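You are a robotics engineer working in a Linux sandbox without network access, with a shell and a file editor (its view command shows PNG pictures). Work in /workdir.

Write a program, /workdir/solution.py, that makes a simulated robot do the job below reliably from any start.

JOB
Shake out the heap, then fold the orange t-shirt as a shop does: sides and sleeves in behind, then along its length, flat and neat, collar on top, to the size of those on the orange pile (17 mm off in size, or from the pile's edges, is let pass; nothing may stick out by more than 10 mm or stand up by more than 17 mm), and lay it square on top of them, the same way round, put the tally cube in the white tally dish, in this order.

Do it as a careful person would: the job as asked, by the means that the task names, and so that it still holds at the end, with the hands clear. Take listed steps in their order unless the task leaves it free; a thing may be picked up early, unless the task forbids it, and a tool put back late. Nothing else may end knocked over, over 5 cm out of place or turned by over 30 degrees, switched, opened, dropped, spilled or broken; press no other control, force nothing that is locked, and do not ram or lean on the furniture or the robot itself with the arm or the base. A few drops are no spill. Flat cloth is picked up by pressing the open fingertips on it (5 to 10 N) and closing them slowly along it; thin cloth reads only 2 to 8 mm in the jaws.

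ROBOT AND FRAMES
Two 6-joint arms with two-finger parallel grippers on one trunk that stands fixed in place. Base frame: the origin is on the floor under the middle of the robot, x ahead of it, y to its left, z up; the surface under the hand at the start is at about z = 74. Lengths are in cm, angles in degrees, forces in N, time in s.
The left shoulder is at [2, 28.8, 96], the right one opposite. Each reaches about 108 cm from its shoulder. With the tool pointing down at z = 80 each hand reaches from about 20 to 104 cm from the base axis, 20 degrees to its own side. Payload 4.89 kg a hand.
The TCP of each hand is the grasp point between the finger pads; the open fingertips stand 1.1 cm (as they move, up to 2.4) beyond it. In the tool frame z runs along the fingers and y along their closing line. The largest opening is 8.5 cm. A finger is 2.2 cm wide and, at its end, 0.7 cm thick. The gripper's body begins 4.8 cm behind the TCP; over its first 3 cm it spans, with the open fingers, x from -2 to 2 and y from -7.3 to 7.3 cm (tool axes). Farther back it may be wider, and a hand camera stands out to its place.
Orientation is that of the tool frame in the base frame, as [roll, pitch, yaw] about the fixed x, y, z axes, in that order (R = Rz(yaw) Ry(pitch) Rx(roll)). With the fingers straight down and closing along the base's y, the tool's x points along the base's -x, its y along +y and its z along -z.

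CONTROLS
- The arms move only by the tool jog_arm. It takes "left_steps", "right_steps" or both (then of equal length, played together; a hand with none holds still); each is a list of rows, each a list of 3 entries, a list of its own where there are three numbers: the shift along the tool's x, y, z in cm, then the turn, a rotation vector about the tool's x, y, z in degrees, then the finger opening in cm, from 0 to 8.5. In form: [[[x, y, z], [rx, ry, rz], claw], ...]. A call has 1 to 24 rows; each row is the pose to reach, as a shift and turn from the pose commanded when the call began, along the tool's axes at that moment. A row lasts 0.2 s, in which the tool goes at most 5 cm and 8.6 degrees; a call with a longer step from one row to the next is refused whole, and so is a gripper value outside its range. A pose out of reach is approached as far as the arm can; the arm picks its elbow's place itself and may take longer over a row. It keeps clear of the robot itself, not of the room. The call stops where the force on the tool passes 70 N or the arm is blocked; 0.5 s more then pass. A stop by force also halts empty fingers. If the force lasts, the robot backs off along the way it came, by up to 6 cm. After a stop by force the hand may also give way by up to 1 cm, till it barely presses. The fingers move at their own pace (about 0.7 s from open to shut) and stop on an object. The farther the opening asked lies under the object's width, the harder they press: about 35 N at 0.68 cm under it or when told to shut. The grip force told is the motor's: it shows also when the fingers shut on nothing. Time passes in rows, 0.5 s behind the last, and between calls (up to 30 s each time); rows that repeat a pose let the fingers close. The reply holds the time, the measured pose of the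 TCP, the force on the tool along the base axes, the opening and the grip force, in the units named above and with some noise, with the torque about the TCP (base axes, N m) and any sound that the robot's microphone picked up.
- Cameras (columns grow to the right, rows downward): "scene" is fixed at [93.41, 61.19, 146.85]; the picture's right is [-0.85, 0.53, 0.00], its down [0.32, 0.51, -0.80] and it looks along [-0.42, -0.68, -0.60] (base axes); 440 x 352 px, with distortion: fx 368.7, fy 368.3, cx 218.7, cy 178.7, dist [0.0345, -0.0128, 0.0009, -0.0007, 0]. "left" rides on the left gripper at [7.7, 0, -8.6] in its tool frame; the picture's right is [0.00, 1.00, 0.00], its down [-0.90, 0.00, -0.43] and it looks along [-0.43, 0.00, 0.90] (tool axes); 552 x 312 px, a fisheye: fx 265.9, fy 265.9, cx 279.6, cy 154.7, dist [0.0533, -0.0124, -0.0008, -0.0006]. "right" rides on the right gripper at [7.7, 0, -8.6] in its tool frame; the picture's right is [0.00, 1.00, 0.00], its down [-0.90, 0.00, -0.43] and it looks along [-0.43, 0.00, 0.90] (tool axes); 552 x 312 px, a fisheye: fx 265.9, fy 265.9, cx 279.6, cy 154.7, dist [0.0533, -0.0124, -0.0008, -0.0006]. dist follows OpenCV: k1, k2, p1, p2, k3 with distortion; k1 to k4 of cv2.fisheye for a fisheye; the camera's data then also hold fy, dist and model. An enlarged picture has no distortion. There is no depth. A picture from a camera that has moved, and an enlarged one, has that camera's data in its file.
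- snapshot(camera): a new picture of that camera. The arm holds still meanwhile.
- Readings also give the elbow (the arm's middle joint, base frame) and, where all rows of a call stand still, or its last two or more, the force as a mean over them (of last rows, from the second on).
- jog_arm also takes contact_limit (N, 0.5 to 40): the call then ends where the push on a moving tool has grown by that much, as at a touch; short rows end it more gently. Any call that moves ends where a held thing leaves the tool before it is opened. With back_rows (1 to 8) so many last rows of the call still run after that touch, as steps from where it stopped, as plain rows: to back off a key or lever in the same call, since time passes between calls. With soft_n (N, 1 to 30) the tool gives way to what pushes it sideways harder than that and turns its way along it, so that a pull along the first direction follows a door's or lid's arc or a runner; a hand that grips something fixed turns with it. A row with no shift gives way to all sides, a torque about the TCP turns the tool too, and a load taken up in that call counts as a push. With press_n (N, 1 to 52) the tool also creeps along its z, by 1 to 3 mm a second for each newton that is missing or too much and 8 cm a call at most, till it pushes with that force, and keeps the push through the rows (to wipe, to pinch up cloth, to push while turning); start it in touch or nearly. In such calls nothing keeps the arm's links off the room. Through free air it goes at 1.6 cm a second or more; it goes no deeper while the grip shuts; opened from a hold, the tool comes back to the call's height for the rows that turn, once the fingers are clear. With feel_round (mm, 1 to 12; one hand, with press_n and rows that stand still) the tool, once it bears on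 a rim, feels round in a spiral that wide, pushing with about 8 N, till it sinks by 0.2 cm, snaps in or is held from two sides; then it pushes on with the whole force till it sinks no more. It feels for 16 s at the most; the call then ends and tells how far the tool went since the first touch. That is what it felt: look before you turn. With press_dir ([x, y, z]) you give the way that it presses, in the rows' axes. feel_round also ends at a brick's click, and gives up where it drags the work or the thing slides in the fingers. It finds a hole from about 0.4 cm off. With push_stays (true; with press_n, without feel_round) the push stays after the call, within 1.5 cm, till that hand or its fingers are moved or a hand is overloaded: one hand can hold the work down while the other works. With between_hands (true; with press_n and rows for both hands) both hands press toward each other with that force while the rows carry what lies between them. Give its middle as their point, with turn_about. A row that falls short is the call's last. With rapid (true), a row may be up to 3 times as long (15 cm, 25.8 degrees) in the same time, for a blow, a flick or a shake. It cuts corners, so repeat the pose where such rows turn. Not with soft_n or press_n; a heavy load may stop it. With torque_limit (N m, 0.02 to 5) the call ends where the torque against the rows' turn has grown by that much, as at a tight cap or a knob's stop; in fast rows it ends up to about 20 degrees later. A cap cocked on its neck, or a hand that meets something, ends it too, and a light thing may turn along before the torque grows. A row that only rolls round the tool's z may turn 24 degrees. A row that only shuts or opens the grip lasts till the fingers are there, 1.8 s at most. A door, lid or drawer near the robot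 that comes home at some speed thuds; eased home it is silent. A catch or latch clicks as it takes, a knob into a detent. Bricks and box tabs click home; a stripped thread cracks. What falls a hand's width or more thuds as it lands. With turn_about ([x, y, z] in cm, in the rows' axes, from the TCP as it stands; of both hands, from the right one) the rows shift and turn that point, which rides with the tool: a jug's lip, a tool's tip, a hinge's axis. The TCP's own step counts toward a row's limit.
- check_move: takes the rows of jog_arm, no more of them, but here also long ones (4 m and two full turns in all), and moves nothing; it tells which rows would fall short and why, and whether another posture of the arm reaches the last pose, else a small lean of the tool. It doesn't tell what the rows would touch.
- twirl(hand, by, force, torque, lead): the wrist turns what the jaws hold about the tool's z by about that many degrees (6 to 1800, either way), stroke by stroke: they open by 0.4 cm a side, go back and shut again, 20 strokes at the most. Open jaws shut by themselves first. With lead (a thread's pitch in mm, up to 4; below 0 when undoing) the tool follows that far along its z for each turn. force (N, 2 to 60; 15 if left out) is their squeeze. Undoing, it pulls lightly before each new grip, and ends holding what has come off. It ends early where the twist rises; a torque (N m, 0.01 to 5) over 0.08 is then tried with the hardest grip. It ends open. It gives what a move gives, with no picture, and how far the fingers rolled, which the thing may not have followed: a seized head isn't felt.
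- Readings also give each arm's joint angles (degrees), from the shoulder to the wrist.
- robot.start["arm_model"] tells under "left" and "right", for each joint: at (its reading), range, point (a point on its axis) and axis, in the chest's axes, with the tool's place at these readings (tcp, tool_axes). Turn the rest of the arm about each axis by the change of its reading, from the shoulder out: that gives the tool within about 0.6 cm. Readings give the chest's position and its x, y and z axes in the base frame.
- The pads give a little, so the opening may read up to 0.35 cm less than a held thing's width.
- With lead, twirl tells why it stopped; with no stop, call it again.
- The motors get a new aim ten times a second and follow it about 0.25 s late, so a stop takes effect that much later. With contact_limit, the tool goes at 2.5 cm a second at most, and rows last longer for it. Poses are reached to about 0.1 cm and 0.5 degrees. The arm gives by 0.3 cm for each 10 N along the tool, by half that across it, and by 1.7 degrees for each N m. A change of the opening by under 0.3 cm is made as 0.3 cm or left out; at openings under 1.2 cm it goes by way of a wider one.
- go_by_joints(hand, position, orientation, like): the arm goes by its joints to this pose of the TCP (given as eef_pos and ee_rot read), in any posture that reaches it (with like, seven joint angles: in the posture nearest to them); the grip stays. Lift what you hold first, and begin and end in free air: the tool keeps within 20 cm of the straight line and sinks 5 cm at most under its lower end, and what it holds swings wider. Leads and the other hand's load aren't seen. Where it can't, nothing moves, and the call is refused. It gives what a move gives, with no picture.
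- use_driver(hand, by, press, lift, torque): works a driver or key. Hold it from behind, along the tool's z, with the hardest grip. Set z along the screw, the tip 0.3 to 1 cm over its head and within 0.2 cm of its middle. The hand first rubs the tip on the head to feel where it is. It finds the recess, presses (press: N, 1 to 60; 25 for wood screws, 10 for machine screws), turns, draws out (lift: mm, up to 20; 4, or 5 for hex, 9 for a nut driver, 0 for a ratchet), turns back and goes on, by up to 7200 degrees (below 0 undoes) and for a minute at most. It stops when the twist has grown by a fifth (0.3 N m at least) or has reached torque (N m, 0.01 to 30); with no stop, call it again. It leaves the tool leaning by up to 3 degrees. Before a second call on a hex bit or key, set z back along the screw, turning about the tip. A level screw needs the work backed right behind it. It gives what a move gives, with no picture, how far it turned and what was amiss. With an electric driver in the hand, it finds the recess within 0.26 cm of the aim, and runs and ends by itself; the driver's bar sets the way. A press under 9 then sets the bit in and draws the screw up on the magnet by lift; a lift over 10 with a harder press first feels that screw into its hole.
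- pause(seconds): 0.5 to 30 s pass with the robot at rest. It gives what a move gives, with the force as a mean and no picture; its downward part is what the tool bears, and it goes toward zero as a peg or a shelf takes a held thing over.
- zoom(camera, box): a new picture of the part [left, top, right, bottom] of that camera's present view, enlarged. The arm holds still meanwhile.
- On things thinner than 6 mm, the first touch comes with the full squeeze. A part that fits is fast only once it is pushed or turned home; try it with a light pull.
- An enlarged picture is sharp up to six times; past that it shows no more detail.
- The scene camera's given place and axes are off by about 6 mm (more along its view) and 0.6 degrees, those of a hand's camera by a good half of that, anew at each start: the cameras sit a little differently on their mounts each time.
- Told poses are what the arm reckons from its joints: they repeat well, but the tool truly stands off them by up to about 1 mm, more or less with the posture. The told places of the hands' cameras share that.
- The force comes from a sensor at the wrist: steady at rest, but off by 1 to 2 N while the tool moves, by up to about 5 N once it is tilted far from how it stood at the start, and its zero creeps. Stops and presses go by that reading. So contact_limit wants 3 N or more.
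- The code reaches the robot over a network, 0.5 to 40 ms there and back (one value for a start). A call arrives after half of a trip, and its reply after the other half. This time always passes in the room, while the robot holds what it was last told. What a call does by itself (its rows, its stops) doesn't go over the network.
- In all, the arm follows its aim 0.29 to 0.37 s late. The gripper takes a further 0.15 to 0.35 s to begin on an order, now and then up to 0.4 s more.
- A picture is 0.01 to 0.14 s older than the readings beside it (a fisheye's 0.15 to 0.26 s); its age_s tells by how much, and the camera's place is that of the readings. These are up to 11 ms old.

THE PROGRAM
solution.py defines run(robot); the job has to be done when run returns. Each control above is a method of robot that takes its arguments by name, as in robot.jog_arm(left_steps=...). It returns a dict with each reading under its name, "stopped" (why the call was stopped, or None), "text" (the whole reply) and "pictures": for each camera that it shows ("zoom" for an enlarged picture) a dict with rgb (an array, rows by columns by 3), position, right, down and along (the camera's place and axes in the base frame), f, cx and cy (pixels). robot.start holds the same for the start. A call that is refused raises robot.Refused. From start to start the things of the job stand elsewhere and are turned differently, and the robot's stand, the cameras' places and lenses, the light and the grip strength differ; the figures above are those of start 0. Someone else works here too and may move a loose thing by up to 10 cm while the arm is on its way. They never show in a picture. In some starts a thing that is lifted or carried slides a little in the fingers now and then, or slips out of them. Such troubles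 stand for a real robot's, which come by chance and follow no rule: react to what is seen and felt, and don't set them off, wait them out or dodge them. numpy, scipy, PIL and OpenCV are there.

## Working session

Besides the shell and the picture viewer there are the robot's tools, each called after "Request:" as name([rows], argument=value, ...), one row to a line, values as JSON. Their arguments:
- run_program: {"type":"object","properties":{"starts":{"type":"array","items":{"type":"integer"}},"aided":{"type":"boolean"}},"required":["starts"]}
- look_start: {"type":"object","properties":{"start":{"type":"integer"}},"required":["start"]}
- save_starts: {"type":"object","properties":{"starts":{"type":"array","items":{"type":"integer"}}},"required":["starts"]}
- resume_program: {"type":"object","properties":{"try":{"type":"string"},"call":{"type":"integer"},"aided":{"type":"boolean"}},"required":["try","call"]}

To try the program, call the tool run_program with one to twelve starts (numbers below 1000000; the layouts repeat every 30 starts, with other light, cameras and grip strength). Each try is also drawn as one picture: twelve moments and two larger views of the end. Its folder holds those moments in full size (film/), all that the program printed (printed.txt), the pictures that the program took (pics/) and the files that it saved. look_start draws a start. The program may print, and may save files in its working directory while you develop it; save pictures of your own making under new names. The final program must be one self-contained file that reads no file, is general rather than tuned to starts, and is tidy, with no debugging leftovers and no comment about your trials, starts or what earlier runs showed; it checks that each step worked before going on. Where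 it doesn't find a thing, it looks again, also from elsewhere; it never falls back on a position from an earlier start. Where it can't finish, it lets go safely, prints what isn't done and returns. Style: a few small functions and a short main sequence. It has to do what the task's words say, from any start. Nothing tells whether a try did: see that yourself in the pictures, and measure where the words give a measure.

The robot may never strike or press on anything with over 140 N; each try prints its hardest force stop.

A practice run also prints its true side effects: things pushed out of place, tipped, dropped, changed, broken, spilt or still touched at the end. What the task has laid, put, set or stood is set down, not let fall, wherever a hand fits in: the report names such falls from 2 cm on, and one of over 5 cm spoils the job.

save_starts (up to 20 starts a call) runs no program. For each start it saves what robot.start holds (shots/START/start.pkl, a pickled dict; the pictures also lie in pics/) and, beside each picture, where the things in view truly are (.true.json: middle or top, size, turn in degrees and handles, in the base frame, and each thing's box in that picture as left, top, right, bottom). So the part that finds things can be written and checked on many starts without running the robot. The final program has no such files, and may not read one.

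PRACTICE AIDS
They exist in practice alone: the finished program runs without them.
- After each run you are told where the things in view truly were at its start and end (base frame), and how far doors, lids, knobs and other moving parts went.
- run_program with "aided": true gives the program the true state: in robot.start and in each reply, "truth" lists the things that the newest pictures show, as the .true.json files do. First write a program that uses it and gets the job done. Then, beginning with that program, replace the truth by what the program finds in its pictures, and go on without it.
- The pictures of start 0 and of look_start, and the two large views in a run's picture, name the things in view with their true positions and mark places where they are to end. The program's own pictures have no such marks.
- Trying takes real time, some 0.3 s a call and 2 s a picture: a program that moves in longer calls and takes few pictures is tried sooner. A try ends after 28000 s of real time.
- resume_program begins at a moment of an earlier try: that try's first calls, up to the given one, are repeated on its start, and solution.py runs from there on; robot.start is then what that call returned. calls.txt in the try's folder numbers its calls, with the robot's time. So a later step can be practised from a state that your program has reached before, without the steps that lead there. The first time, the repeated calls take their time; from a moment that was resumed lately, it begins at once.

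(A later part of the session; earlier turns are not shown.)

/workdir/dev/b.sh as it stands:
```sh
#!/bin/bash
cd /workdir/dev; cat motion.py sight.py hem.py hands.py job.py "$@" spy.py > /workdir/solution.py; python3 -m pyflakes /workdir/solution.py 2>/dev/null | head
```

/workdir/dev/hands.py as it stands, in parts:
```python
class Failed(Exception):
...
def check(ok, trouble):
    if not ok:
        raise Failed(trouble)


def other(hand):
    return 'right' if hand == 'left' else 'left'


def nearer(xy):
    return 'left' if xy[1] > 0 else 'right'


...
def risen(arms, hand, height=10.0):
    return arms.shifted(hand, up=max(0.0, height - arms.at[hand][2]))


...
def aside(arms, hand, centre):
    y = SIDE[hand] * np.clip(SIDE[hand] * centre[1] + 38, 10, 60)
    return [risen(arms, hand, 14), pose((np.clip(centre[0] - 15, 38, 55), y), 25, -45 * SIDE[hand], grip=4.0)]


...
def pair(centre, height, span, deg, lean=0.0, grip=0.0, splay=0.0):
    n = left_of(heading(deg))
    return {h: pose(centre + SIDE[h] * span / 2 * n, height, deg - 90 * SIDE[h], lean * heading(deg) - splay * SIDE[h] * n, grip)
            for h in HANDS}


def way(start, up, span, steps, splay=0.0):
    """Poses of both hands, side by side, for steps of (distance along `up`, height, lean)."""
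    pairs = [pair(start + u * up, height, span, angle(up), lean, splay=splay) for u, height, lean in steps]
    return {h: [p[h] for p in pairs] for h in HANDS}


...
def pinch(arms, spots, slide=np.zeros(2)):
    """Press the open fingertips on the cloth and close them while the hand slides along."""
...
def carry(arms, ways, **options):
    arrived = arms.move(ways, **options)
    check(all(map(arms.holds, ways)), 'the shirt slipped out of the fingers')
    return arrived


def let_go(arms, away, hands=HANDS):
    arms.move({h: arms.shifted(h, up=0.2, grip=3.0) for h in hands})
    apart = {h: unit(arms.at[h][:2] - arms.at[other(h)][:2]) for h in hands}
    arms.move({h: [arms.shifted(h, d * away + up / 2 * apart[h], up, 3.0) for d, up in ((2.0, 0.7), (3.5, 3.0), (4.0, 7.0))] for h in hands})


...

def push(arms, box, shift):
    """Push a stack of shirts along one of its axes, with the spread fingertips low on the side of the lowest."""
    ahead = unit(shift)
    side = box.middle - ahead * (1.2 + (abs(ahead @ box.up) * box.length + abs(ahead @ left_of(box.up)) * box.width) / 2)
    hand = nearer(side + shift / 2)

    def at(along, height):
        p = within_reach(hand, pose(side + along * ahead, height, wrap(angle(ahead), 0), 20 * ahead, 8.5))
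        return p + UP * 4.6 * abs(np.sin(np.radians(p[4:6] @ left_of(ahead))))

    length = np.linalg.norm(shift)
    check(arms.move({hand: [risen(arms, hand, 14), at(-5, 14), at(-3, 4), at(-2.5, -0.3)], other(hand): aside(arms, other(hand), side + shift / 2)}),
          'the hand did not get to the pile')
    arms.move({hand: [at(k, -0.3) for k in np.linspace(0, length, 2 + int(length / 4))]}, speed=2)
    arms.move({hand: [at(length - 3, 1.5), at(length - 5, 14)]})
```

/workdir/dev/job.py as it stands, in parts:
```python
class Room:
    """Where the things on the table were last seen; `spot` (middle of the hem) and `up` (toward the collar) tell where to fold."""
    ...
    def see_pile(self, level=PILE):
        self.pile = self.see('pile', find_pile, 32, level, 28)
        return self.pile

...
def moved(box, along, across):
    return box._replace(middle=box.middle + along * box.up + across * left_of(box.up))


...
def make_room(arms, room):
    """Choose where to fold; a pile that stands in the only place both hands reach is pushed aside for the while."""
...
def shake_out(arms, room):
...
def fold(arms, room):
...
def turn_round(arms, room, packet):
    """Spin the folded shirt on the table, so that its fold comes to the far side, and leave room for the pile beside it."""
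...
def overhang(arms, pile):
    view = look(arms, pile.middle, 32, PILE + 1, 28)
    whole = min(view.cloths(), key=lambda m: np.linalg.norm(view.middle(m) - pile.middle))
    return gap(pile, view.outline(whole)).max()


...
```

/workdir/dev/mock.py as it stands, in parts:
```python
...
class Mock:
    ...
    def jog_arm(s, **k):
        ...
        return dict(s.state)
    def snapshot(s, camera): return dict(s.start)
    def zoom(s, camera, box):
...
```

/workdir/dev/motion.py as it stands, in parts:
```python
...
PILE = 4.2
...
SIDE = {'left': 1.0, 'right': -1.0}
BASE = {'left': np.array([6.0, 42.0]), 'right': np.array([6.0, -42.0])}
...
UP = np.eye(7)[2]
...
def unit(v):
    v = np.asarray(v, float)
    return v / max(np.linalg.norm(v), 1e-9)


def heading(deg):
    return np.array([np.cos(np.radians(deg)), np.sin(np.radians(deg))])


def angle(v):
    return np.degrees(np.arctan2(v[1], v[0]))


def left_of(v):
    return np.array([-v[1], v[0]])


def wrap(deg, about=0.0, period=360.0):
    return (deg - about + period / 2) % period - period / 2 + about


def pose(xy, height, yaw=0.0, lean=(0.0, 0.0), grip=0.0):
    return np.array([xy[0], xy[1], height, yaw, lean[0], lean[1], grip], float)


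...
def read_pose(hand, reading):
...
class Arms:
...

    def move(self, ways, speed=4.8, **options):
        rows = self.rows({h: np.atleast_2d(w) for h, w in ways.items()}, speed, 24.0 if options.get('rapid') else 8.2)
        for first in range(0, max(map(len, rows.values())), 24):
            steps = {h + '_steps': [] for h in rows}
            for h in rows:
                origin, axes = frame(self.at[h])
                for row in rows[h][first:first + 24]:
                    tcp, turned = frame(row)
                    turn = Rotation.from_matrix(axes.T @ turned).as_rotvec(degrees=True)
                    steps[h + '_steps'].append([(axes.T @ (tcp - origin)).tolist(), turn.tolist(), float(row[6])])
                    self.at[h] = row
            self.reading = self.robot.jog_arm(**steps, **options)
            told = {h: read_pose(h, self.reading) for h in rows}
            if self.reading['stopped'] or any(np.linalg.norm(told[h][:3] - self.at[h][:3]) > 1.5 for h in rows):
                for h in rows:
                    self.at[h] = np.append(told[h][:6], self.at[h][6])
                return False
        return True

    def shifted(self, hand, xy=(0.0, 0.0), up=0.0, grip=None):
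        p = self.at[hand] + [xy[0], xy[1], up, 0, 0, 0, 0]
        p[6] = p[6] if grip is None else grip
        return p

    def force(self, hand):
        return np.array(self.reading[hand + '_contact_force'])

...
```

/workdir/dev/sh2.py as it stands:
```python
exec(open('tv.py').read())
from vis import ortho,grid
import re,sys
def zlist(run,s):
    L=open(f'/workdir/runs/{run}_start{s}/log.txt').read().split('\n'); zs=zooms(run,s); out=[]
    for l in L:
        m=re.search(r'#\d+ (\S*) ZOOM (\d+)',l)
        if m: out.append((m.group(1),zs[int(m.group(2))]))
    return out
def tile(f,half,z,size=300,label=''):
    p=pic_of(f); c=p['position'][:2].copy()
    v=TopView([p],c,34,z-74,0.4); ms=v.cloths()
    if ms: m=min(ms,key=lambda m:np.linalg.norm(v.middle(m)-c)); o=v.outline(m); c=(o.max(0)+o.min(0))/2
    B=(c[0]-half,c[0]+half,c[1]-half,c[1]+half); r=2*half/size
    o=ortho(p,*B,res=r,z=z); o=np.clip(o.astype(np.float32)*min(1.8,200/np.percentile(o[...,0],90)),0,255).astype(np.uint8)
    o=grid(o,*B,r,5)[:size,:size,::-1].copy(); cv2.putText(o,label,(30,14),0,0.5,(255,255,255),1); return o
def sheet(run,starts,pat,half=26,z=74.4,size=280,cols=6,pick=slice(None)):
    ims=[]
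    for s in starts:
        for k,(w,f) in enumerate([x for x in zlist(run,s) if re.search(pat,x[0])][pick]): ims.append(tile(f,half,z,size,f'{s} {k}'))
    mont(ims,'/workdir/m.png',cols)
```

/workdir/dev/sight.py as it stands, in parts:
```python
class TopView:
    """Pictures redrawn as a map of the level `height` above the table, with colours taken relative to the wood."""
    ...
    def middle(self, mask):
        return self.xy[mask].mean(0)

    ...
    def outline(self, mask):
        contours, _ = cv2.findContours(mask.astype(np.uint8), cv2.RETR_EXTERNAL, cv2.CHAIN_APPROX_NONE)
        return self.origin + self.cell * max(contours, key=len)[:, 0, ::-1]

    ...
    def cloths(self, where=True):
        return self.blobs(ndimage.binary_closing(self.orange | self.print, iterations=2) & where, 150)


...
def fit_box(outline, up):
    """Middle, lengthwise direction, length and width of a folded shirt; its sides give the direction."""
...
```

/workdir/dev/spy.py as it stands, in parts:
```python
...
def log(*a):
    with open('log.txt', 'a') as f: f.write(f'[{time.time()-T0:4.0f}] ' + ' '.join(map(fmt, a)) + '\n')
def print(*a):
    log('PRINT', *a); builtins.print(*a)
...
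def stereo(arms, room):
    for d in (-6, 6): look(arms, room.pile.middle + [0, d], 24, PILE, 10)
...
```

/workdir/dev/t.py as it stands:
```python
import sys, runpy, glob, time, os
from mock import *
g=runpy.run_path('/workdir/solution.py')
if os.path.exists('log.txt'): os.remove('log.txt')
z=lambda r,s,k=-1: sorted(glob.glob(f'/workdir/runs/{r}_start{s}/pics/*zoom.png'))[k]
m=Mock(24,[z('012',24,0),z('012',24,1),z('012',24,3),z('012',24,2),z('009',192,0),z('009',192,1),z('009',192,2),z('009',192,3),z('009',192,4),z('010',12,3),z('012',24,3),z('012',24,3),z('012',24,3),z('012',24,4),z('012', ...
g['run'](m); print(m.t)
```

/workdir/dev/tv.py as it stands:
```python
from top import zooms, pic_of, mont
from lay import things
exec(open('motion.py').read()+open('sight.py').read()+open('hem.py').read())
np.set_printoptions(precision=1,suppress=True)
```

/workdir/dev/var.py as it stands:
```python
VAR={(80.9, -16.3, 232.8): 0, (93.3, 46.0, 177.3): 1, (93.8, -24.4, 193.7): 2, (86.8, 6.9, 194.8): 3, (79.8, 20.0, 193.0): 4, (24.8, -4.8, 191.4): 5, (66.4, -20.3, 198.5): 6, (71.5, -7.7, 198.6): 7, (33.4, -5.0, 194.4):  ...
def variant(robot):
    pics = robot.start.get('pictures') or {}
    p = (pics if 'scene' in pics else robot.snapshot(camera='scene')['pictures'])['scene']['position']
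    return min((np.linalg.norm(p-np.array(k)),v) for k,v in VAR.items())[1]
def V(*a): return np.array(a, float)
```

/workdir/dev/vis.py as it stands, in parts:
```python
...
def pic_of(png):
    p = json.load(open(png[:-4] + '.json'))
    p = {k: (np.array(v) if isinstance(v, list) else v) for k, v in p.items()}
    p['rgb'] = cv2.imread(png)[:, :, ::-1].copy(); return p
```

View /workdir/m.png

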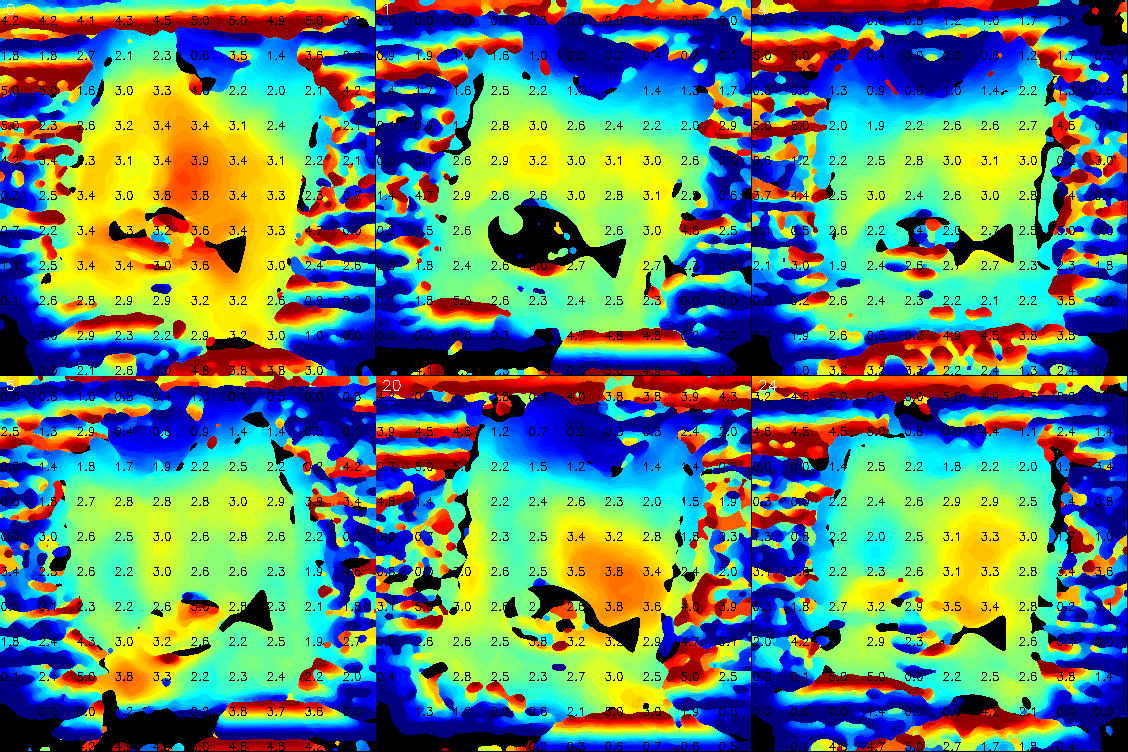

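```bash
cd /workdir/dev; cat > probe.py <<'E'


def run(robot):
    arms = Arms(robot)
    arms.move(pair(np.array([58.0, -25.0]), 29, 24, 0, splay=15))
    piles = {5: (46, -32, 11), 6: (41, -29, 20), 7: (47, -26, -8), 18: (37, -36, 9), 181: (35, -24, 9), 28: (45, -26, 0), 29: (51, -19, 21), 25: (53, -14, 2), 26: (32, -44, 4),
             261: (31, -30, 4), 11: (56, -42, 16), 19: (54, -43, 7), 22: (52, -43, 24), 9: (57, -25, -15)}
    for name, (x, y, deg) in piles.items():
        up = heading(deg); n = left_of(up); out = []
        for lean in (30, 15, 0, -10):
            row = ''
            for sl, sr in ((15, 15), (25, 15), (35, 15), (25, 25), (35, 25), (35, 35)):
                near = np.array([x, y]) - 8.6 * up; steps = {}
                for h, splay in (('left', sl), ('right', sr)):
                    poses = [pose(near + u * up + SIDE[h] * (7.3 + o) * n, PILE + z, deg - 90 * SIDE[h], k * lean * up - splay * SIDE[h] * n, 1.0)
                             for u, z, k, o in [(21, 25, 0, 0), (21, 19, 0, 0), (13.5, 14.5, .33, 0), (8, 9, .6, 0), (3, 3.5, .83, 0), (0, 1.5, 1, 0), (-2, 2.4, 1, .35), (-3.5, 4.7, 1, 1.5), (-4, 8.7, 1, 3.5)]]
                    origin, axes = frame(arms.at[h])
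                    steps[h + '_steps'] = [[(axes.T @ (t - origin)).tolist(), Rotation.from_matrix(axes.T @ r).as_rotvec(degrees=True).tolist(), 1.0]
                                           for t, r in (frame(within_reach(h, p)) for p in poses)]
                L = robot.check_move(**steps); t = L['text']
                import re
                m = re.search(r'short: row (\d+)', t)
                row += (m.group(1) + ('o' if 'other arm' in t else 'b' if 'body' in t else '?') if m else '..') + ' '
            out.append(row)
        log('PROBE', name, ' | '.join(out))
    log(str({k: str(v)[:200] for k, v in L.items()}))
E
./b.sh probe.py
```

```text
(no output)
```

Request:
run_program(starts=[5], aided=true)

```text
start 5: the program ran to its end; ended at 10 s after 337 calls; force stops 0; side effects: none; picture: runs/018_start5/film.png
truly, at the start (base frame, cm): orange t-shirt middle [47.2, 6.9, 77.2], its own corners (two of the hem, then the upper outer ends) [[54.8, 9.0, 74.1], [47.9, 6.7, 74.1], [40.3, 15.6, 74.1], [54.1, 0.5, 74.1]], the middle of its top edge [38.6, 7.4, 74.5], 21% lying open; tally cube middle [44.9, 40.8, 75.2], turned 119.0 degrees; white tally dish top [71.8, -47.6, 74.3], turned -18.0 degrees; folded orange t-shirt middle [45.5, -32.0, 77.1], turned -79.0 degrees; folded orange t-shirt middle [46.6, -30.8, 75.0], turned -82.0 degrees; white tally dish middle [71.8, -47.6, 75.7], turned -18.0 degrees
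truly, at the end (base frame, cm): orange t-shirt middle [47.2, 6.9, 77.2], its own corners (two of the hem, then the upper outer ends) [[54.8, 9.0, 74.1], [47.9, 6.7, 74.1], [40.3, 15.6, 74.1], [54.1, 0.5, 74.1]], the middle of its top edge [38.6, 7.4, 74.5], 21% lying open; tally cube middle [44.9, 40.8, 75.2], turned 119.0 degrees; white tally dish top [71.8, -47.6, 74.3], turned -18.0 degrees; folded orange t-shirt middle [45.5, -32.0, 77.1], turned -79.0 degrees; folded orange t-shirt middle [46.6, -30.8, 75.0], turned -82.0 degrees; white tally dish middle [71.8, -47.6, 75.7], turned -18.0 degrees
```

```bash
cd /workdir/runs; tail -15 018_start5/log.txt | cut -c8-600
```

```text
PROBE 5 6o .. .. .. .. 9?  | .. .. .. .. .. ..  | .. .. .. .. .. ..  | .. .. .. .. .. .. 
PROBE 6 5o 6o 8o 7o 9? 6?  | 7o 9o .. .. .. ..  | .. .. .. .. .. ..  | .. .. .. .. .. .. 
PROBE 7 .. .. .. .. .. ..  | .. .. .. .. .. ..  | .. .. .. .. .. ..  | .. .. .. .. .. .. 
PROBE 18 5o 5o 6o 5o 6o 6?  | 5o 6o 6o 6o 7o 8?  | 7o 7o 8o 7o .. ..  | 7o 8o .. 8o .. .. 
PROBE 181 .. .. .. .. .. ..  | .. .. .. .. .. ..  | .. .. .. .. .. ..  | .. .. .. .. .. .. 
PROBE 28 .. .. .. .. .. ..  | .. .. .. .. .. ..  | .. .. .. .. .. ..  | .. .. .. .. .. .. 
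PROBE 29 .. .. .. .. .. ..  | .. .. .. .. .. ..  | .. .. .. .. .. ..  | .. .. .. .. .. .. 
PROBE 25 .. .. .. .. .. ..  | .. .. .. .. .. ..  | .. .. .. .. .. ..  | .. .. .. .. .. .. 
PROBE 26 4o 4o 4o 4o 4o 4o  | 4o 4o 4o 4o 4o 4o  | 4o 4o 4o 4o 4o 4o  | 5o 5o 5o 4o 4o 4o 
PROBE 261 5o 6o .. 6o .. ..  | 6o 7o .. 7o .. ..  | 7o .. .. .. .. ..  | .. .. .. .. .. .. 
PROBE 11 7o 7o 7o 6o 7o 8o  | .. .. .. .. .. ..  | .. .. .. .. .. ..  | .. .. .. .. .. .. 
PROBE 19 7o 8o .. .. .. ..  | .. .. .. .. .. ..  | .. .. .. .. .. ..  | .. .. .. .. .. .. 
PROBE 22 5o 5o 5o 5o 7? 5o  | 6o 7o 7o 7o 7o 7o  | .. .. .. .. .. ..  | .. .. .. .. .. .. 
PROBE 9 .. .. .. .. .. ..  | .. .. .. .. .. ..  | .. .. .. .. .. ..  | .. .. .. .. .. .. 
{'stopped': 'None', 'text': 'every row is in reach', 'every row is in reach': '', 'truth': "[{'name': 'orange t-shirt', 'centre': [47.2, 6.9, 77.2], 'corners': [[36.6, 9.2, 74.2], [56.2, -1.3, 74.3], [58.1, 4.0, 74.3], [40.1, 17.5, 74.8]], 'top_z': 85.1, 'own_corners': [[54.8, 9.0, 74.1], [4", 'pictures': '{}'}
```

```bash
cd /workdir/dev; cat > cal2.py <<'E'
exec(open('sh2.py').read())
def vw(f,z=1.5):
    p=pic_of(f); c=p['position'][:2]; v=TopView([p],c,34,z); m=min(v.cloths(),key=lambda m:np.linalg.norm(v.middle(m)-c)); return v,m
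run=sys.argv[1]
for s in map(int,sys.argv[2:]):
    o=[]
    for k,(w,f) in enumerate([x for x in zlist(run,s) if 'see_packet' in x[0]]):
        v,m=vw(f); b=fit_box(v.outline(m),heading(0)); u,n=np.array([b.up,left_of(b.up)])@(v.xy[m]-b.middle).T
        if k: u=-u
        o+= [f'a{angle(b.up):.0f} L{b.length:.1f}',np.array([np.ptp(n[abs(u-q)<1]) for q in (-8,0,6)])]
    print(s,*o)
E
python3 cal2.py 017 0 1 4 5 6 8 18 20 24 26; for s in 0 1 4 5 6 8 18 20 24 26; do grep turn_round/slide ../runs/017_start$s/log.txt | tail -3 | head -2 | sed -e 's/.* t [0-9.]* //' | tr -d '\n' | sed -e 's/, /,/g'; echo; done
```

```text
0 a2 L22.7 [18.7 18.5 19.1] a-6 L22.8 [18.3 18.6 19.4]
1 a1 L22.4 [18.3 17.6 18. ] a-4 L22.6 [17.8 17.6 17.5]
4 a1 L22.3 [18.5 17.7 17.6] a-2 L22.3 [17.8 17.9 17.9]
5 a3 L22.0 [18.2 18.2 17.8] a-2 L21.4 [17.9 18.6 18.8]
6 a-5 L22.6 [18.2 17.7 18. ] a-13 L22.3 [17.8 18.3 18.8]
8 a2 L22.0 [17.6 17.7 17.8] a-2 L21.5 [17.3 17.7 18.1]
18 a2 L23.1 [19.1 18.4 18.5] a-8 L22.8 [18.6 18.2 18.1]
20 a1 L21.9 [18.2 17.9 17.7] a-7 L22.3 [17.4 18.2 18.8]
24 a1 L21.3 [18.3 18.6 18.4] a-5 L21.3 [17.7 18.6 19.6]
26 a-0 L22.0 [17.3 17.6 17.4] a-4 L21.7 [17.1 17.8 18.2]
r [78.1,-0.9,-0.5,-87.6,-0.2,0.2] F[-0.4,-0.3,6.3] w8.51 r [64.3,-1.5,-0.6,100.2,0.8,0.1] F[2.9,-1.2,6.1] w8.51 
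l [74.1,1.4,-0.3,-88.7,0.1,-0.2] F[-1.2,0.2,6.5] w8.53 l [74.1,1.5,-0.4,99.1,0.0,-0.2] F[-0.5,0.7,5.1] w8.53 
r [74.2,-9.8,-0.5,-89.5,-0.1,0.1] F[-0.5,-0.7,6.1] w8.54 r [60.8,-10.6,-0.7,98.1,0.4,0.2] F[2.0,-0.2,4.8] w8.5 
l [72.3,5.8,-0.4,-87.4,-0.3,0.2] F[-0.1,0.8,5.2] w8.51 l [58.2,4.9,-0.4,100.6,0.3,0.1] F[2.1,-0.1,4.5] w8.51 
l [64.1,6.6,-0.5,-95.4,-0.1,-0.1] F[-0.4,0.2,5.5] w8.53 l [51.4,8.2,-0.5,92.4,0.5,0.2] F[2.3,-1.0,5.2] w8.53 
l [74.7,20.0,-0.2,-88.4,0.2,-0.2] F[-0.3,0.2,4.8] w8.57 l [61.0,19.0,-0.3,99.6,-0.1,0.1] F[1.2,1.0,3.5] w8.57 
l [64.1,0.9,-0.6,-88.2,-0.4,-0.0] F[-1.3,1.8,8.7] w8.58 l [51.0,0.5,-0.6,99.8,0.6,0.0] F[2.2,-0.9,7.5] w8.51 
l [74.3,3.2,-0.5,-89.4,-0.1,-0.1] F[-0.4,0.1,4.3] w8.52 l [74.4,3.1,-0.5,98.5,0.3,-0.2] F[0.1,-0.5,2.4] w8.52 
r [79.7,-3.9,-0.4,-88.9,-0.3,0.1] F[-1.0,-0.5,4.9] w8.51 r [65.9,0.0,-0.5,99.1,0.5,0.1] F[0.9,-1.0,3.6] w8.51 
r [65.0,-21.9,-0.3,-90.0,0.1,-0.1] F[-0.4,0.0,5.3] w8.51 r [51.1,-16.2,-0.4,97.9,0.3,-0.2] F[0.9,-1.2,3.6] w8.51 
```

```bash
cd /workdir/dev; python3 - <<'E'
s=open('motion.py').read()
a=s.index('    def move(self'); b=s.index('    def shifted')
s=s[:a]+'''    def steps(self, hand, rows):
        origin, axes = frame(self.at[hand])
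        return [[(axes.T @ (tcp - origin)).tolist(), Rotation.from_matrix(axes.T @ turned).as_rotvec(degrees=True).tolist(), float(row[6])]
                for row, (tcp, turned) in zip(rows, map(frame, rows))]

    def can_go(self, ways):
        steps = {h + '_steps': self.steps(h, [within_reach(h, p) for p in poses]) for h, poses in ways.items()}
        return 'fall short' not in self.robot.check_move(**steps)['text']

    def move(self, ways, speed=4.8, **options):
        """Take the hands through their poses, in step; tells whether they got to the last."""
        rows = self.rows({h: np.atleast_2d(w) for h, w in ways.items()}, speed, 24.0 if options.get('rapid') else 8.2)
        for first in range(0, max(map(len, rows.values())), 24):
            part = {h: r[first:first + 24] for h, r in rows.items()}
            self.reading = self.robot.jog_arm(**{h + '_steps': self.steps(h, r) for h, r in part.items()}, **options)
            told = {h: read_pose(h, self.reading) for h in part}
            short = self.reading['stopped'] or any(np.linalg.norm(told[h][:3] - r[-1][:3]) > 1.5 for h, r in part.items())
            self.at.update({h: np.append(told[h][:6], r[-1][6]) if short else r[-1] for h, r in part.items()})
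            if short:
                return False
        return True

'''+s[b:]
open('motion.py','w').write(s)

s=open('hands.py').read()
a=s.index('def push(')
s=s[:a]+'''def push(arms, box, shift):
    """Push a stack of shirts along one of its axes, with the spread fingertips level and low on the side of the lowest."""
    ahead, length = unit(shift), np.linalg.norm(shift)
    side = box.middle - ahead * (1.2 + (abs(ahead @ box.up) * box.length + abs(ahead @ left_of(box.up)) * box.width) / 2)
    hand, across = nearer(side + shift / 2), left_of(ahead)
    yaw = wrap(angle(ahead), angle(side - BASE[hand]))
    steps = [(-5, 14), (-3, 4), *[(k, -0.35) for k in np.linspace(-2.5, length, 2 + int(length / 4))], (length - 3, 1.5), (length - 5, 14)]
    ways = [[within_reach(hand, pose(side + off * across + k * ahead, height, yaw, 20 * ahead, 8.5)) for k, height in steps] for off in (0, 2.5, -2.5)]
    poses = min(ways, key=lambda poses: round(max(abs(p[4:6] @ across) for p in poses[2:-2])))
    poses = [p + UP * 0.08 * abs(p[4:6] @ across) for p in poses]
    check(arms.move({hand: [risen(arms, hand, 14), *poses[:2]], other(hand): aside(arms, other(hand), side + shift / 2)}),
          'the hand did not get to the pile')
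    pushed = arms.move({hand: poses[2:-2]}, contact_limit=20)
    arms.move({hand: poses[-2:] if pushed else [arms.shifted(hand, -3 * ahead, 2), arms.shifted(hand, -5 * ahead, 14)]})
    check(pushed, 'the pile does not slide')


'''
open('hands.py','w').write(s)
E
cat var.py > exp.py; cat >> exp.py <<'E'


def slide(arms, start, end, yaw=0.0, turn=0.0):
    hand = nearer(start)
    first, last = within_reach(hand, pose(start, 0, yaw, grip=8.5)), within_reach(hand, pose(end, 0, yaw + 194, grip=8.5))
    check(arms.move({hand: [first + UP * 10, first + UP * 2.5], other(hand): aside(arms, other(hand), start)}), 'the hand did not get to the folded shirt')
    idle = arms.force(hand)[2]
    arms.move({hand: first + UP * 0.2}, speed=1.5)
    while arms.force(hand)[2] - idle < (4.5 if 4 <= VV < 8 else 2.5) and arms.at[hand][2] > -1.2:
        arms.move({hand: arms.shifted(hand, up=-0.2)})
    last = last + UP * arms.at[hand][2]
    back = last.copy(); back[3] -= (0, 14, 22, 30)[VV % 4]
    arms.move({hand: [last, last, last, back, back]})
    arms.move({hand: arms.shifted(hand, up=8)})


def laying(pile, packet):
    lean = (-15, 0, 15, 30)[VV // 3]
    grasp = 2.6 if VV % 2 == 0 else 2.0
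    steps = [(20, 25, 0), (20, 19, 0), (13, 14.5, lean / 3), (3, 3.5 + (30 - lean) / 60, lean * 0.83), (0, 1.5 + (30 - lean) / 60, lean)]
    return way(moved(pile, grasp - packet.length / 2, 0).middle, pile.up, packet.width - 3.7, [(u, PILE + h, lean) for u, h, lean in steps], 15)


def stack(arms, room, packet):
    room.see_pile()
    depth, grip, shift = (1.3, 4.5, 2.0) if VV % 2 == 0 else (0.6, 4.0, 1.7)
    ways, edge = laying(room.pile, packet), moved(packet, packet.length / 2 - depth, 0).middle
    log('CAN', arms.can_go(ways))
    pinch(arms, pair(edge, 0.2, packet.width - 4.0, angle(packet.up), grip=grip, splay=15), -shift * packet.up)
    carry(arms, way(edge, packet.up, packet.width - 3.7, [(-5, 7, 0), (-15, 19, 0), (-17, 28, 0)], 15), speed=4)
    check(carry(arms, {h: 3 * poses[:1] for h, poses in ways.items()}, speed=4), 'the hands did not get to the pile')
    carry(arms, ways, speed=3)
    let_go(arms, -room.pile.up)


def pat(arms, pile):
    hand = nearer(pile.middle)
    for u in (2, -2.5, -7):
        for n in (-2.3, 2.3):
            p = pose(moved(pile, u, n).middle, PILE, angle(pile.up), grip=8.5)
            arms.move({hand: [arms.shifted(hand, up=max(0, PILE + 4 - arms.at[hand][2])), p + UP * 4, p + UP * 4]})
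            arms.move({hand: [p + UP * 2.5, p]}, speed=2)
    arms.move({hand: arms.shifted(hand, up=8)})


def run(robot):
    global VV
    VV = variant(robot); log('VARIANT', VV)
    arms = Arms(robot)
    room = Room(arms)
    make_room(arms, room)
    shake_out(arms, room)
    stack(arms, room, turn_round(arms, room, fold(arms, room)))
    overhang(arms, room.pile)
    pat(arms, room.pile)
    overhang(arms, room.pile)
    stereo(arms, room)
E
./b.sh exp.py; python3 - <<'E'
s=open('/workdir/dev/mock.py').read()
if 'check_move' not in s:
    s=s.replace("    def snapshot","    def check_move(s, **k): return dict(text='every row is in reach')\n    def snapshot"); open('/workdir/dev/mock.py','w').write(s)
E
python3 t.py; tail -3 log.txt | cut -c1-200
```

```text
146.29999999999998
[   4] #88 stereo ZOOM 13
[   4] #89 stereo t 146.3 l [52.1, 10.0, 25.0, -45.0, 0.0, -0.0] F[0.0, 0.0, 0.0] w4.0 r [74.8, -48.3, 24.0, 0.0, 0.0, 0.0] F[0.0, 0.0, 0.0] w8.5 
[   4] #90 stereo ZOOM 14
```

Request:
run_program(starts=[12,42,72,102,132,162,192,222,252,282,312,342], aided=true)

```text
start 12: the program ran to its end; ended at 181 s after 94 calls; force stops 0; side effects: none; picture: runs/019_start12/film.png
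truly, at the start (base frame, cm): orange t-shirt middle [61.1, 6.7, 77.2], its own corners (two of the hem, then the upper outer ends) [[68.9, 5.2, 74.1], [61.6, 6.1, 74.1], [58.7, 17.4, 74.1], [64.6, -2.1, 74.1]], the middle of its top edge [53.5, 10.9, 74.5], 21% lying open; tally cube middle [60.4, 38.4, 75.2], turned 113.0 degrees; white tally dish top [88.5, -58.4, 74.3], turned 16.0 degrees; folded orange t-shirt middle [62.8, -41.7, 77.1], turned -98.0 degrees; folded orange t-shirt middle [63.8, -42.0, 75.0], turned -101.0 degrees
truly, at the end (base frame, cm): orange t-shirt middle [61.0, -41.1, 79.4], its own corners (two of the hem, then the upper outer ends) [[69.5, -37.4, 78.9], [67.5, -46.4, 78.9], [62.8, -48.1, 80.1], [62.1, -38.4, 79.4]], the middle of its top edge [73.3, -41.9, 78.3], 29% lying open; tally cube middle [60.4, 38.4, 75.2], turned 113.0 degrees; white tally dish top [88.5, -58.4, 74.3], turned 16.0 degrees; folded orange t-shirt middle [62.8, -41.7, 77.1], turned -98.0 degrees; folded orange t-shirt middle [63.8, -42.0, 75.0], turned -101.0 degrees; white tally dish middle [88.5, -58.4, 75.7], turned 16.0 degrees

start 42: the program ran to its end; ended at 182 s after 94 calls; force stops 0; side effects: none; picture: runs/019_start42/film.png
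truly, at the start (base frame, cm): orange t-shirt middle [61.1, 6.7, 77.2], its own corners (two of the hem, then the upper outer ends) [[68.9, 5.2, 74.1], [61.6, 6.2, 74.1], [58.7, 17.5, 74.1], [64.6, -2.1, 74.1]], the middle of its top edge [53.5, 10.9, 74.5], 21% lying open; tally cube middle [60.4, 38.4, 75.2], turned 113.0 degrees; white tally dish top [88.5, -58.3, 74.3], turned 16.0 degrees; folded orange t-shirt middle [62.8, -41.6, 77.1], turned -98.0 degrees; folded orange t-shirt middle [63.8, -42.0, 75.0], turned -101.0 degrees
truly, at the end (base frame, cm): orange t-shirt middle [61.2, -41.2, 79.5], its own corners (two of the hem, then the upper outer ends) [[70.4, -34.5, 78.8], [64.8, -47.9, 78.6], [66.0, -48.6, 78.4], [65.7, -39.2, 79.2]], the middle of its top edge [73.8, -44.2, 78.3], 31% lying open; tally cube middle [60.4, 38.4, 75.2], turned 113.0 degrees; white tally dish top [88.5, -58.3, 74.3], turned 16.0 degrees; folded orange t-shirt middle [62.8, -41.6, 77.1], turned -98.0 degrees; folded orange t-shirt middle [63.8, -42.0, 75.0], turned -101.0 degrees; white tally dish middle [88.5, -58.3, 75.7], turned 16.0 degrees

start 72: the program ran to its end; ended at 144 s after 52 calls; force stops 0; side effects: none; picture: runs/019_start72/film.png
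truly, at the start (base frame, cm): orange t-shirt middle [61.1, 6.7, 77.2], its own corners (two of the hem, then the upper outer ends) [[68.9, 5.2, 74.1], [61.6, 6.2, 74.1], [58.7, 17.5, 74.1], [64.6, -2.1, 74.1]], the middle of its top edge [53.5, 10.9, 74.5], 21% lying open; tally cube middle [60.4, 38.4, 75.2], turned 113.0 degrees; white tally dish top [88.5, -58.3, 74.3], turned 16.0 degrees; folded orange t-shirt middle [62.8, -41.6, 77.1], turned -98.0 degrees; folded orange t-shirt middle [63.8, -42.0, 75.0], turned -101.0 degrees
truly, at the end (base frame, cm): orange t-shirt middle [64.8, 0.1, 74.6], its own corners (two of the hem, then the upper outer ends) [[49.6, -14.8, 75.2], [47.9, 14.3, 74.6], [74.5, 17.4, 74.7], [72.1, -16.9, 74.1]], the middle of its top edge [83.9, -0.5, 74.2], 85% lying open; tally cube middle [60.4, 38.4, 75.2], turned 113.0 degrees; white tally dish top [88.5, -58.3, 74.3], turned 16.0 degrees; folded orange t-shirt middle [62.8, -41.6, 77.1], turned -98.0 degrees; folded orange t-shirt middle [63.8, -42.0, 75.0], turned -101.0 degrees
CRASH

start 102: the program ran to its end; ended at 44 s after 18 calls; force stops 0; side effects: none; picture: runs/019_start102/film.png
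truly, at the start (base frame, cm): orange t-shirt middle [61.1, 6.7, 77.2], its own corners (two of the hem, then the upper outer ends) [[68.9, 5.2, 74.1], [61.6, 6.1, 74.1], [58.7, 17.4, 74.1], [64.6, -2.1, 74.1]], the middle of its top edge [53.5, 10.9, 74.5], 21% lying open; tally cube middle [60.4, 38.4, 75.2], turned 113.0 degrees; white tally dish top [88.5, -58.4, 74.3], turned 16.0 degrees; folded orange t-shirt middle [62.8, -41.7, 77.1], turned -98.0 degrees; folded orange t-shirt middle [63.8, -42.0, 75.0], turned -101.0 degrees
truly, at the end (base frame, cm): orange t-shirt middle [74.9, -4.6, 74.8], its own corners (two of the hem, then the upper outer ends) [[57.0, -15.5, 74.2], [62.2, 10.0, 74.2], [84.8, 15.8, 74.8], [81.0, -22.3, 74.4]], the middle of its top edge [72.4, -3.9, 74.6], 63% lying open; tally cube middle [60.4, 38.4, 75.2], turned 113.0 degrees; white tally dish top [88.5, -58.4, 74.3], turned 16.0 degrees; folded orange t-shirt middle [62.8, -41.7, 77.1], turned -98.0 degrees; folded orange t-shirt middle [63.8, -42.0, 75.0], turned -101.0 degrees
CRASH

start 132: the program ran to its end; ended at 188 s after 94 calls; force stops 0; side effects: none; picture: runs/019_start132/film.png
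truly, at the start (base frame, cm): orange t-shirt middle [61.1, 6.7, 77.2], its own corners (two of the hem, then the upper outer ends) [[68.9, 5.2, 74.1], [61.6, 6.1, 74.1], [58.7, 17.4, 74.1], [64.6, -2.1, 74.1]], the middle of its top edge [53.5, 10.9, 74.5], 21% lying open; tally cube middle [60.4, 38.4, 75.2], turned 113.0 degrees; white tally dish top [88.5, -58.4, 74.3], turned 16.0 degrees; folded orange t-shirt middle [62.8, -41.7, 77.1], turned -98.0 degrees; folded orange t-shirt middle [63.8, -42.0, 75.0], turned -101.0 degrees
truly, at the end (base frame, cm): orange t-shirt middle [60.2, -41.1, 79.4], its own corners (two of the hem, then the upper outer ends) [[68.2, -38.3, 78.7], [64.3, -45.4, 78.5], [63.6, -49.0, 78.8], [63.2, -38.8, 78.8]], the middle of its top edge [73.1, -42.4, 78.3], 30% lying open; tally cube middle [60.4, 38.4, 75.2], turned 113.0 degrees; white tally dish top [88.5, -58.4, 74.3], turned 16.0 degrees; folded orange t-shirt middle [62.8, -41.7, 77.1], turned -98.0 degrees; folded orange t-shirt middle [63.8, -42.0, 75.0], turned -101.0 degrees; white tally dish middle [88.5, -58.4, 75.7], turned 16.0 degrees

start 162: the program ran to its end; ended at 181 s after 94 calls; force stops 0; side effects: none; picture: runs/019_start162/film.png
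truly, at the start (base frame, cm): orange t-shirt middle [61.1, 6.7, 77.2], its own corners (two of the hem, then the upper outer ends) [[68.9, 5.2, 74.1], [61.6, 6.2, 74.1], [58.7, 17.5, 74.1], [64.6, -2.1, 74.1]], the middle of its top edge [53.5, 10.9, 74.5], 21% lying open; tally cube middle [60.4, 38.4, 75.2], turned 113.0 degrees; white tally dish top [88.5, -58.3, 74.3], turned 16.0 degrees; folded orange t-shirt middle [62.8, -41.6, 77.1], turned -98.0 degrees; folded orange t-shirt middle [63.8, -42.0, 75.0], turned -101.0 degrees
truly, at the end (base frame, cm): orange t-shirt middle [61.8, -41.8, 79.5], its own corners (two of the hem, then the upper outer ends) [[69.7, -38.9, 78.7], [66.3, -45.9, 78.5], [65.0, -48.9, 78.5], [64.6, -40.7, 79.1]], the middle of its top edge [74.5, -43.7, 78.0], 29% lying open; tally cube middle [60.4, 38.4, 75.2], turned 113.0 degrees; white tally dish top [88.5, -58.3, 74.3], turned 16.0 degrees; folded orange t-shirt middle [62.8, -41.6, 77.1], turned -98.0 degrees; folded orange t-shirt middle [63.8, -42.0, 75.0], turned -101.0 degrees; white tally dish middle [88.5, -58.3, 75.7], turned 16.0 degrees

start 192: the program ran to its end; ended at 181 s after 94 calls; force stops 0; side effects: none; picture: runs/019_start192/film.png
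truly, at the start (base frame, cm): orange t-shirt middle [61.1, 6.7, 77.2], its own corners (two of the hem, then the upper outer ends) [[68.9, 5.2, 74.1], [61.6, 6.2, 74.1], [58.7, 17.5, 74.1], [64.6, -2.1, 74.1]], the middle of its top edge [53.5, 10.9, 74.5], 21% lying open; tally cube middle [60.4, 38.4, 75.2], turned 113.0 degrees; white tally dish top [88.5, -58.3, 74.3], turned 16.0 degrees; folded orange t-shirt middle [62.8, -41.6, 77.1], turned -98.0 degrees; folded orange t-shirt middle [63.8, -42.0, 75.0], turned -101.0 degrees; white tally dish middle [88.5, -58.3, 75.7], turned 16.0 degrees
truly, at the end (base frame, cm): orange t-shirt middle [61.5, -41.0, 79.3], its own corners (two of the hem, then the upper outer ends) [[69.3, -38.3, 79.3], [66.5, -47.1, 78.6], [64.8, -47.6, 78.9], [63.9, -37.8, 79.4]], the middle of its top edge [74.6, -40.8, 78.2], 31% lying open; tally cube middle [60.4, 38.4, 75.2], turned 113.0 degrees; white tally dish top [88.5, -58.3, 74.3], turned 16.0 degrees; folded orange t-shirt middle [62.8, -41.6, 77.1], turned -98.0 degrees; folded orange t-shirt middle [63.8, -42.0, 75.0], turned -101.0 degrees; white tally dish middle [88.5, -58.3, 75.7], turned 16.0 degrees

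start 222: the program ran to its end; ended at 41 s after 18 calls; force stops 0; side effects: none; picture: runs/019_start222/film.png
truly, at the start (base frame, cm): orange t-shirt middle [61.1, 6.7, 77.2], its own corners (two of the hem, then the upper outer ends) [[68.9, 5.2, 74.1], [61.6, 6.1, 74.1], [58.7, 17.4, 74.1], [64.6, -2.1, 74.1]], the middle of its top edge [53.5, 10.9, 74.5], 21% lying open; tally cube middle [60.4, 38.4, 75.2], turned 113.0 degrees; white tally dish top [88.5, -58.4, 74.3], turned 16.0 degrees; folded orange t-shirt middle [62.8, -41.7, 77.1], turned -98.0 degrees; folded orange t-shirt middle [63.8, -42.0, 75.0], turned -101.0 degrees
truly, at the end (base frame, cm): orange t-shirt middle [75.7, -3.6, 74.9], its own corners (two of the hem, then the upper outer ends) [[60.9, -17.3, 74.2], [59.9, 11.4, 74.2], [81.9, 19.2, 74.6], [81.6, -22.2, 74.7]], the middle of its top edge [73.3, -2.2, 74.6], 61% lying open; tally cube middle [60.4, 38.4, 75.2], turned 113.0 degrees; white tally dish top [88.5, -58.4, 74.3], turned 16.0 degrees; folded orange t-shirt middle [62.8, -41.7, 77.1], turned -98.0 degrees; folded orange t-shirt middle [63.8, -42.0, 75.0], turned -101.0 degrees
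CRASH

start 252: the program ran to its end; ended at 143 s after 52 calls; force stops 0; side effects: none; picture: runs/019_start252/film.png
truly, at the start (base frame, cm): orange t-shirt middle [61.1, 6.7, 77.2], its own corners (two of the hem, then the upper outer ends) [[68.9, 5.2, 74.1], [61.6, 6.1, 74.1], [58.7, 17.4, 74.1], [64.6, -2.1, 74.1]], the middle of its top edge [53.5, 10.9, 74.5], 21% lying open; tally cube middle [60.4, 38.4, 75.2], turned 113.0 degrees; white tally dish top [88.5, -58.4, 74.3], turned 16.0 degrees; folded orange t-shirt middle [62.8, -41.7, 77.1], turned -98.0 degrees; folded orange t-shirt middle [63.8, -42.0, 75.0], turned -101.0 degrees
truly, at the end (base frame, cm): orange t-shirt middle [64.1, 0.4, 74.7], its own corners (two of the hem, then the upper outer ends) [[49.3, -15.7, 75.5], [50.2, 14.3, 75.0], [74.0, 16.6, 74.7], [73.6, -17.1, 74.1]], the middle of its top edge [82.2, -0.1, 74.2], 77% lying open; tally cube middle [60.4, 38.4, 75.2], turned 113.0 degrees; white tally dish top [88.5, -58.4, 74.3], turned 16.0 degrees; folded orange t-shirt middle [62.8, -41.7, 77.1], turned -98.0 degrees; folded orange t-shirt middle [63.8, -42.0, 75.0], turned -101.0 degrees
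CRASH

start 282: the program ran to its end; ended at 189 s after 93 calls; force stops 0; side effects: none; picture: runs/019_start282/film.png
truly, at the start (base frame, cm): orange t-shirt middle [61.1, 6.7, 77.2], its own corners (two of the hem, then the upper outer ends) [[68.9, 5.2, 74.1], [61.6, 6.1, 74.1], [58.7, 17.4, 74.1], [64.6, -2.1, 74.1]], the middle of its top edge [53.5, 10.9, 74.5], 21% lying open; tally cube middle [60.4, 38.4, 75.2], turned 113.0 degrees; white tally dish top [88.5, -58.4, 74.3], turned 16.0 degrees; folded orange t-shirt middle [62.8, -41.7, 77.1], turned -98.0 degrees; folded orange t-shirt middle [63.8, -42.0, 75.0], turned -101.0 degrees
truly, at the end (base frame, cm): orange t-shirt middle [63.3, -40.1, 78.8], its own corners (two of the hem, then the upper outer ends) [[69.4, -32.5, 76.7], [69.0, -48.8, 78.8], [65.6, -48.0, 80.1], [70.6, -31.6, 74.3]], the middle of its top edge [73.0, -45.4, 78.3], 33% lying open; tally cube middle [60.4, 38.4, 75.2], turned 113.0 degrees; white tally dish top [88.5, -58.4, 74.3], turned 16.0 degrees; folded orange t-shirt middle [62.8, -41.7, 77.1], turned -98.0 degrees; folded orange t-shirt middle [63.8, -42.0, 75.0], turned -101.0 degrees; white tally dish middle [88.5, -58.4, 75.7], turned 16.0 degrees

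start 312: the program ran to its end; ended at 185 s after 93 calls; force stops 0; side effects: none; picture: runs/019_start312/film.png
truly, at the start (base frame, cm): orange t-shirt middle [61.1, 6.7, 77.2], its own corners (two of the hem, then the upper outer ends) [[68.9, 5.2, 74.1], [61.6, 6.1, 74.1], [58.7, 17.4, 74.1], [64.6, -2.1, 74.1]], the middle of its top edge [53.5, 10.9, 74.5], 21% lying open; tally cube middle [60.4, 38.4, 75.2], turned 113.0 degrees; white tally dish top [88.5, -58.4, 74.3], turned 16.0 degrees; folded orange t-shirt middle [62.8, -41.7, 77.1], turned -98.0 degrees; folded orange t-shirt middle [63.8, -42.0, 75.0], turned -101.0 degrees
truly, at the end (base frame, cm): orange t-shirt middle [62.5, -41.3, 79.4], its own corners (two of the hem, then the upper outer ends) [[71.8, -37.2, 78.5], [69.2, -47.4, 79.5], [63.5, -48.2, 79.6], [65.3, -40.0, 78.8]], the middle of its top edge [74.4, -43.8, 77.7], 29% lying open; tally cube middle [60.4, 38.4, 75.2], turned 113.0 degrees; white tally dish top [88.5, -58.4, 74.3], turned 16.0 degrees; folded orange t-shirt middle [62.8, -41.7, 77.1], turned -98.0 degrees; folded orange t-shirt middle [63.8, -42.0, 75.0], turned -101.0 degrees; white tally dish middle [88.5, -58.4, 75.7], turned 16.0 degrees

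start 342: the program ran to its end; ended at 114 s after 52 calls; force stops 0; side effects: none; picture: runs/019_start342/film.png
truly, at the start (base frame, cm): orange t-shirt middle [61.1, 6.7, 77.2], its own corners (two of the hem, then the upper outer ends) [[68.9, 5.2, 74.1], [61.6, 6.1, 74.1], [58.7, 17.4, 74.1], [64.6, -2.1, 74.1]], the middle of its top edge [53.5, 10.9, 74.5], 21% lying open; tally cube middle [60.4, 38.4, 75.2], turned 113.0 degrees; white tally dish top [88.5, -58.4, 74.3], turned 16.0 degrees; folded orange t-shirt middle [62.8, -41.7, 77.1], turned -98.0 degrees; folded orange t-shirt middle [63.8, -42.0, 75.0], turned -101.0 degrees
truly, at the end (base frame, cm): orange t-shirt middle [78.4, 0.3, 75.3], its own corners (two of the hem, then the upper outer ends) [[88.9, -1.4, 74.5], [84.3, 1.8, 76.2], [80.3, 6.8, 75.0], [78.0, -3.3, 75.6]], the middle of its top edge [89.7, 0.9, 74.2], 28% lying open; tally cube middle [60.4, 38.4, 75.2], turned 113.0 degrees; white tally dish top [88.5, -58.4, 74.3], turned 16.0 degrees; folded orange t-shirt middle [63.8, -42.0, 75.0], turned -101.0 degrees; folded orange t-shirt middle [62.8, -41.7, 77.1], turned -98.0 degrees
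CRASH
```

```bash
cd /workdir/dev; for s in 72 102 222 252 342; do echo == $s; grep -E "fit_hem|fit_body|fit_box|Failed:" ../runs/019_start$s/log.txt | tail -n +3 | sed -e 's/^\[ *[0-9]*\] *= //' -e 's/, /,/g' | tr '\n' ';' | cut -c1-700; echo; done; python3 - <<'E'
exec(open('sh2.py').read())
sheet('019',[72,252,102,222,342,12,42,132],'spread',half=28,size=250,cols=6)
E
```

```text
== 72
fit_hem [54.62,1.83] [0.99,-0.11] 0.6;fit_body [54.07,2.0] [0.99,-0.11] 30.77 31.57;fit_hem [54.62,1.83] [0.99,-0.11] 0.6;fit_hem [48.17,0.34] [1.0,0.02] 0.26;fit_body [48.19,0.19] [1.0,0.05] 41.37 32.41;fit_hem [48.17,0.34] [1.0,0.02] 0.26;fit_hem [46.84,0.49] [1.0,0.04] 0.34;fit_body [46.7,0.69] [1.0,-0.0] 40.79 32.61;fit_hem [46.84,0.49] [1.0,0.04] 0.34;fit_hem [47.0,0.58] [1.0,0.01] 0.3;fit_body [46.85,1.02] [1.0,-0.06] 39.8 32.55;fit_hem [47.0,0.58] [1.0,0.01] 0.3;<run_path>.Failed: the shirt does not lie flat;

== 102
fit_hem [83.91,-5.59] [-0.99,0.17] 0.98;fit_body [84.11,-3.98] [-1.0,0.04] 30.12 31.18;fit_hem [83.91,-5.59] [-0.99,0.17] 0.98;<run_path>.Failed: the hem does not lie open;

== 222
fit_hem [84.93,-4.35] [-1.0,0.07] 0.76;fit_body [85.15,-2.04] [-1.0,-0.08] 27.95 31.97;fit_hem [84.93,-4.35] [-1.0,0.07] 0.76;<run_path>.Failed: the hem does not lie open;

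== 252
fit_hem [55.91,2.97] [0.98,-0.18] 0.62;fit_body [55.31,3.37] [0.98,-0.19] 31.66 31.62;fit_hem [55.91,2.97] [0.98,-0.18] 0.62;fit_hem [49.92,-0.24] [1.0,0.05] 0.39;fit_body [50.08,-0.52] [1.0,0.08] 40.17 32.59;fit_hem [49.92,-0.24] [1.0,0.05] 0.39;fit_hem [48.21,1.01] [1.0,0.02] 0.41;fit_body [48.5,-0.28] [0.98,0.18] 38.59 32.86;fit_hem [48.21,1.01] [1.0,0.02] 0.41;fit_hem [47.91,0.65] [1.0,0.02] 0.35;fit_body [47.98,0.21] [1.0,0.09] 37.38 32.86;fit_hem [47.91,0.65] [1.0,0.02] 0.35;<run_path>.Failed: the shirt does not lie flat;

== 342
fit_hem [53.98,2.4] [0.99,-0.13] 0.37;fit_body [53.7,2.59] [0.99,-0.15] 32.4 32.45;fit_hem [53.98,2.4] [0.99,-0.13] 0.37;fit_hem [47.61,0.02] [1.0,0.0] 0.46;fit_body [47.32,0.07] [1.0,0.01] 44.47 33.15;fit_body [47.24,-0.45] [1.0,0.02] 44.52 19.14;fit_box [78.94,-0.09] [1.0,0.02] 22.12 19.27;<run_path>.Failed: the hand did not get to the folded shirt;
```

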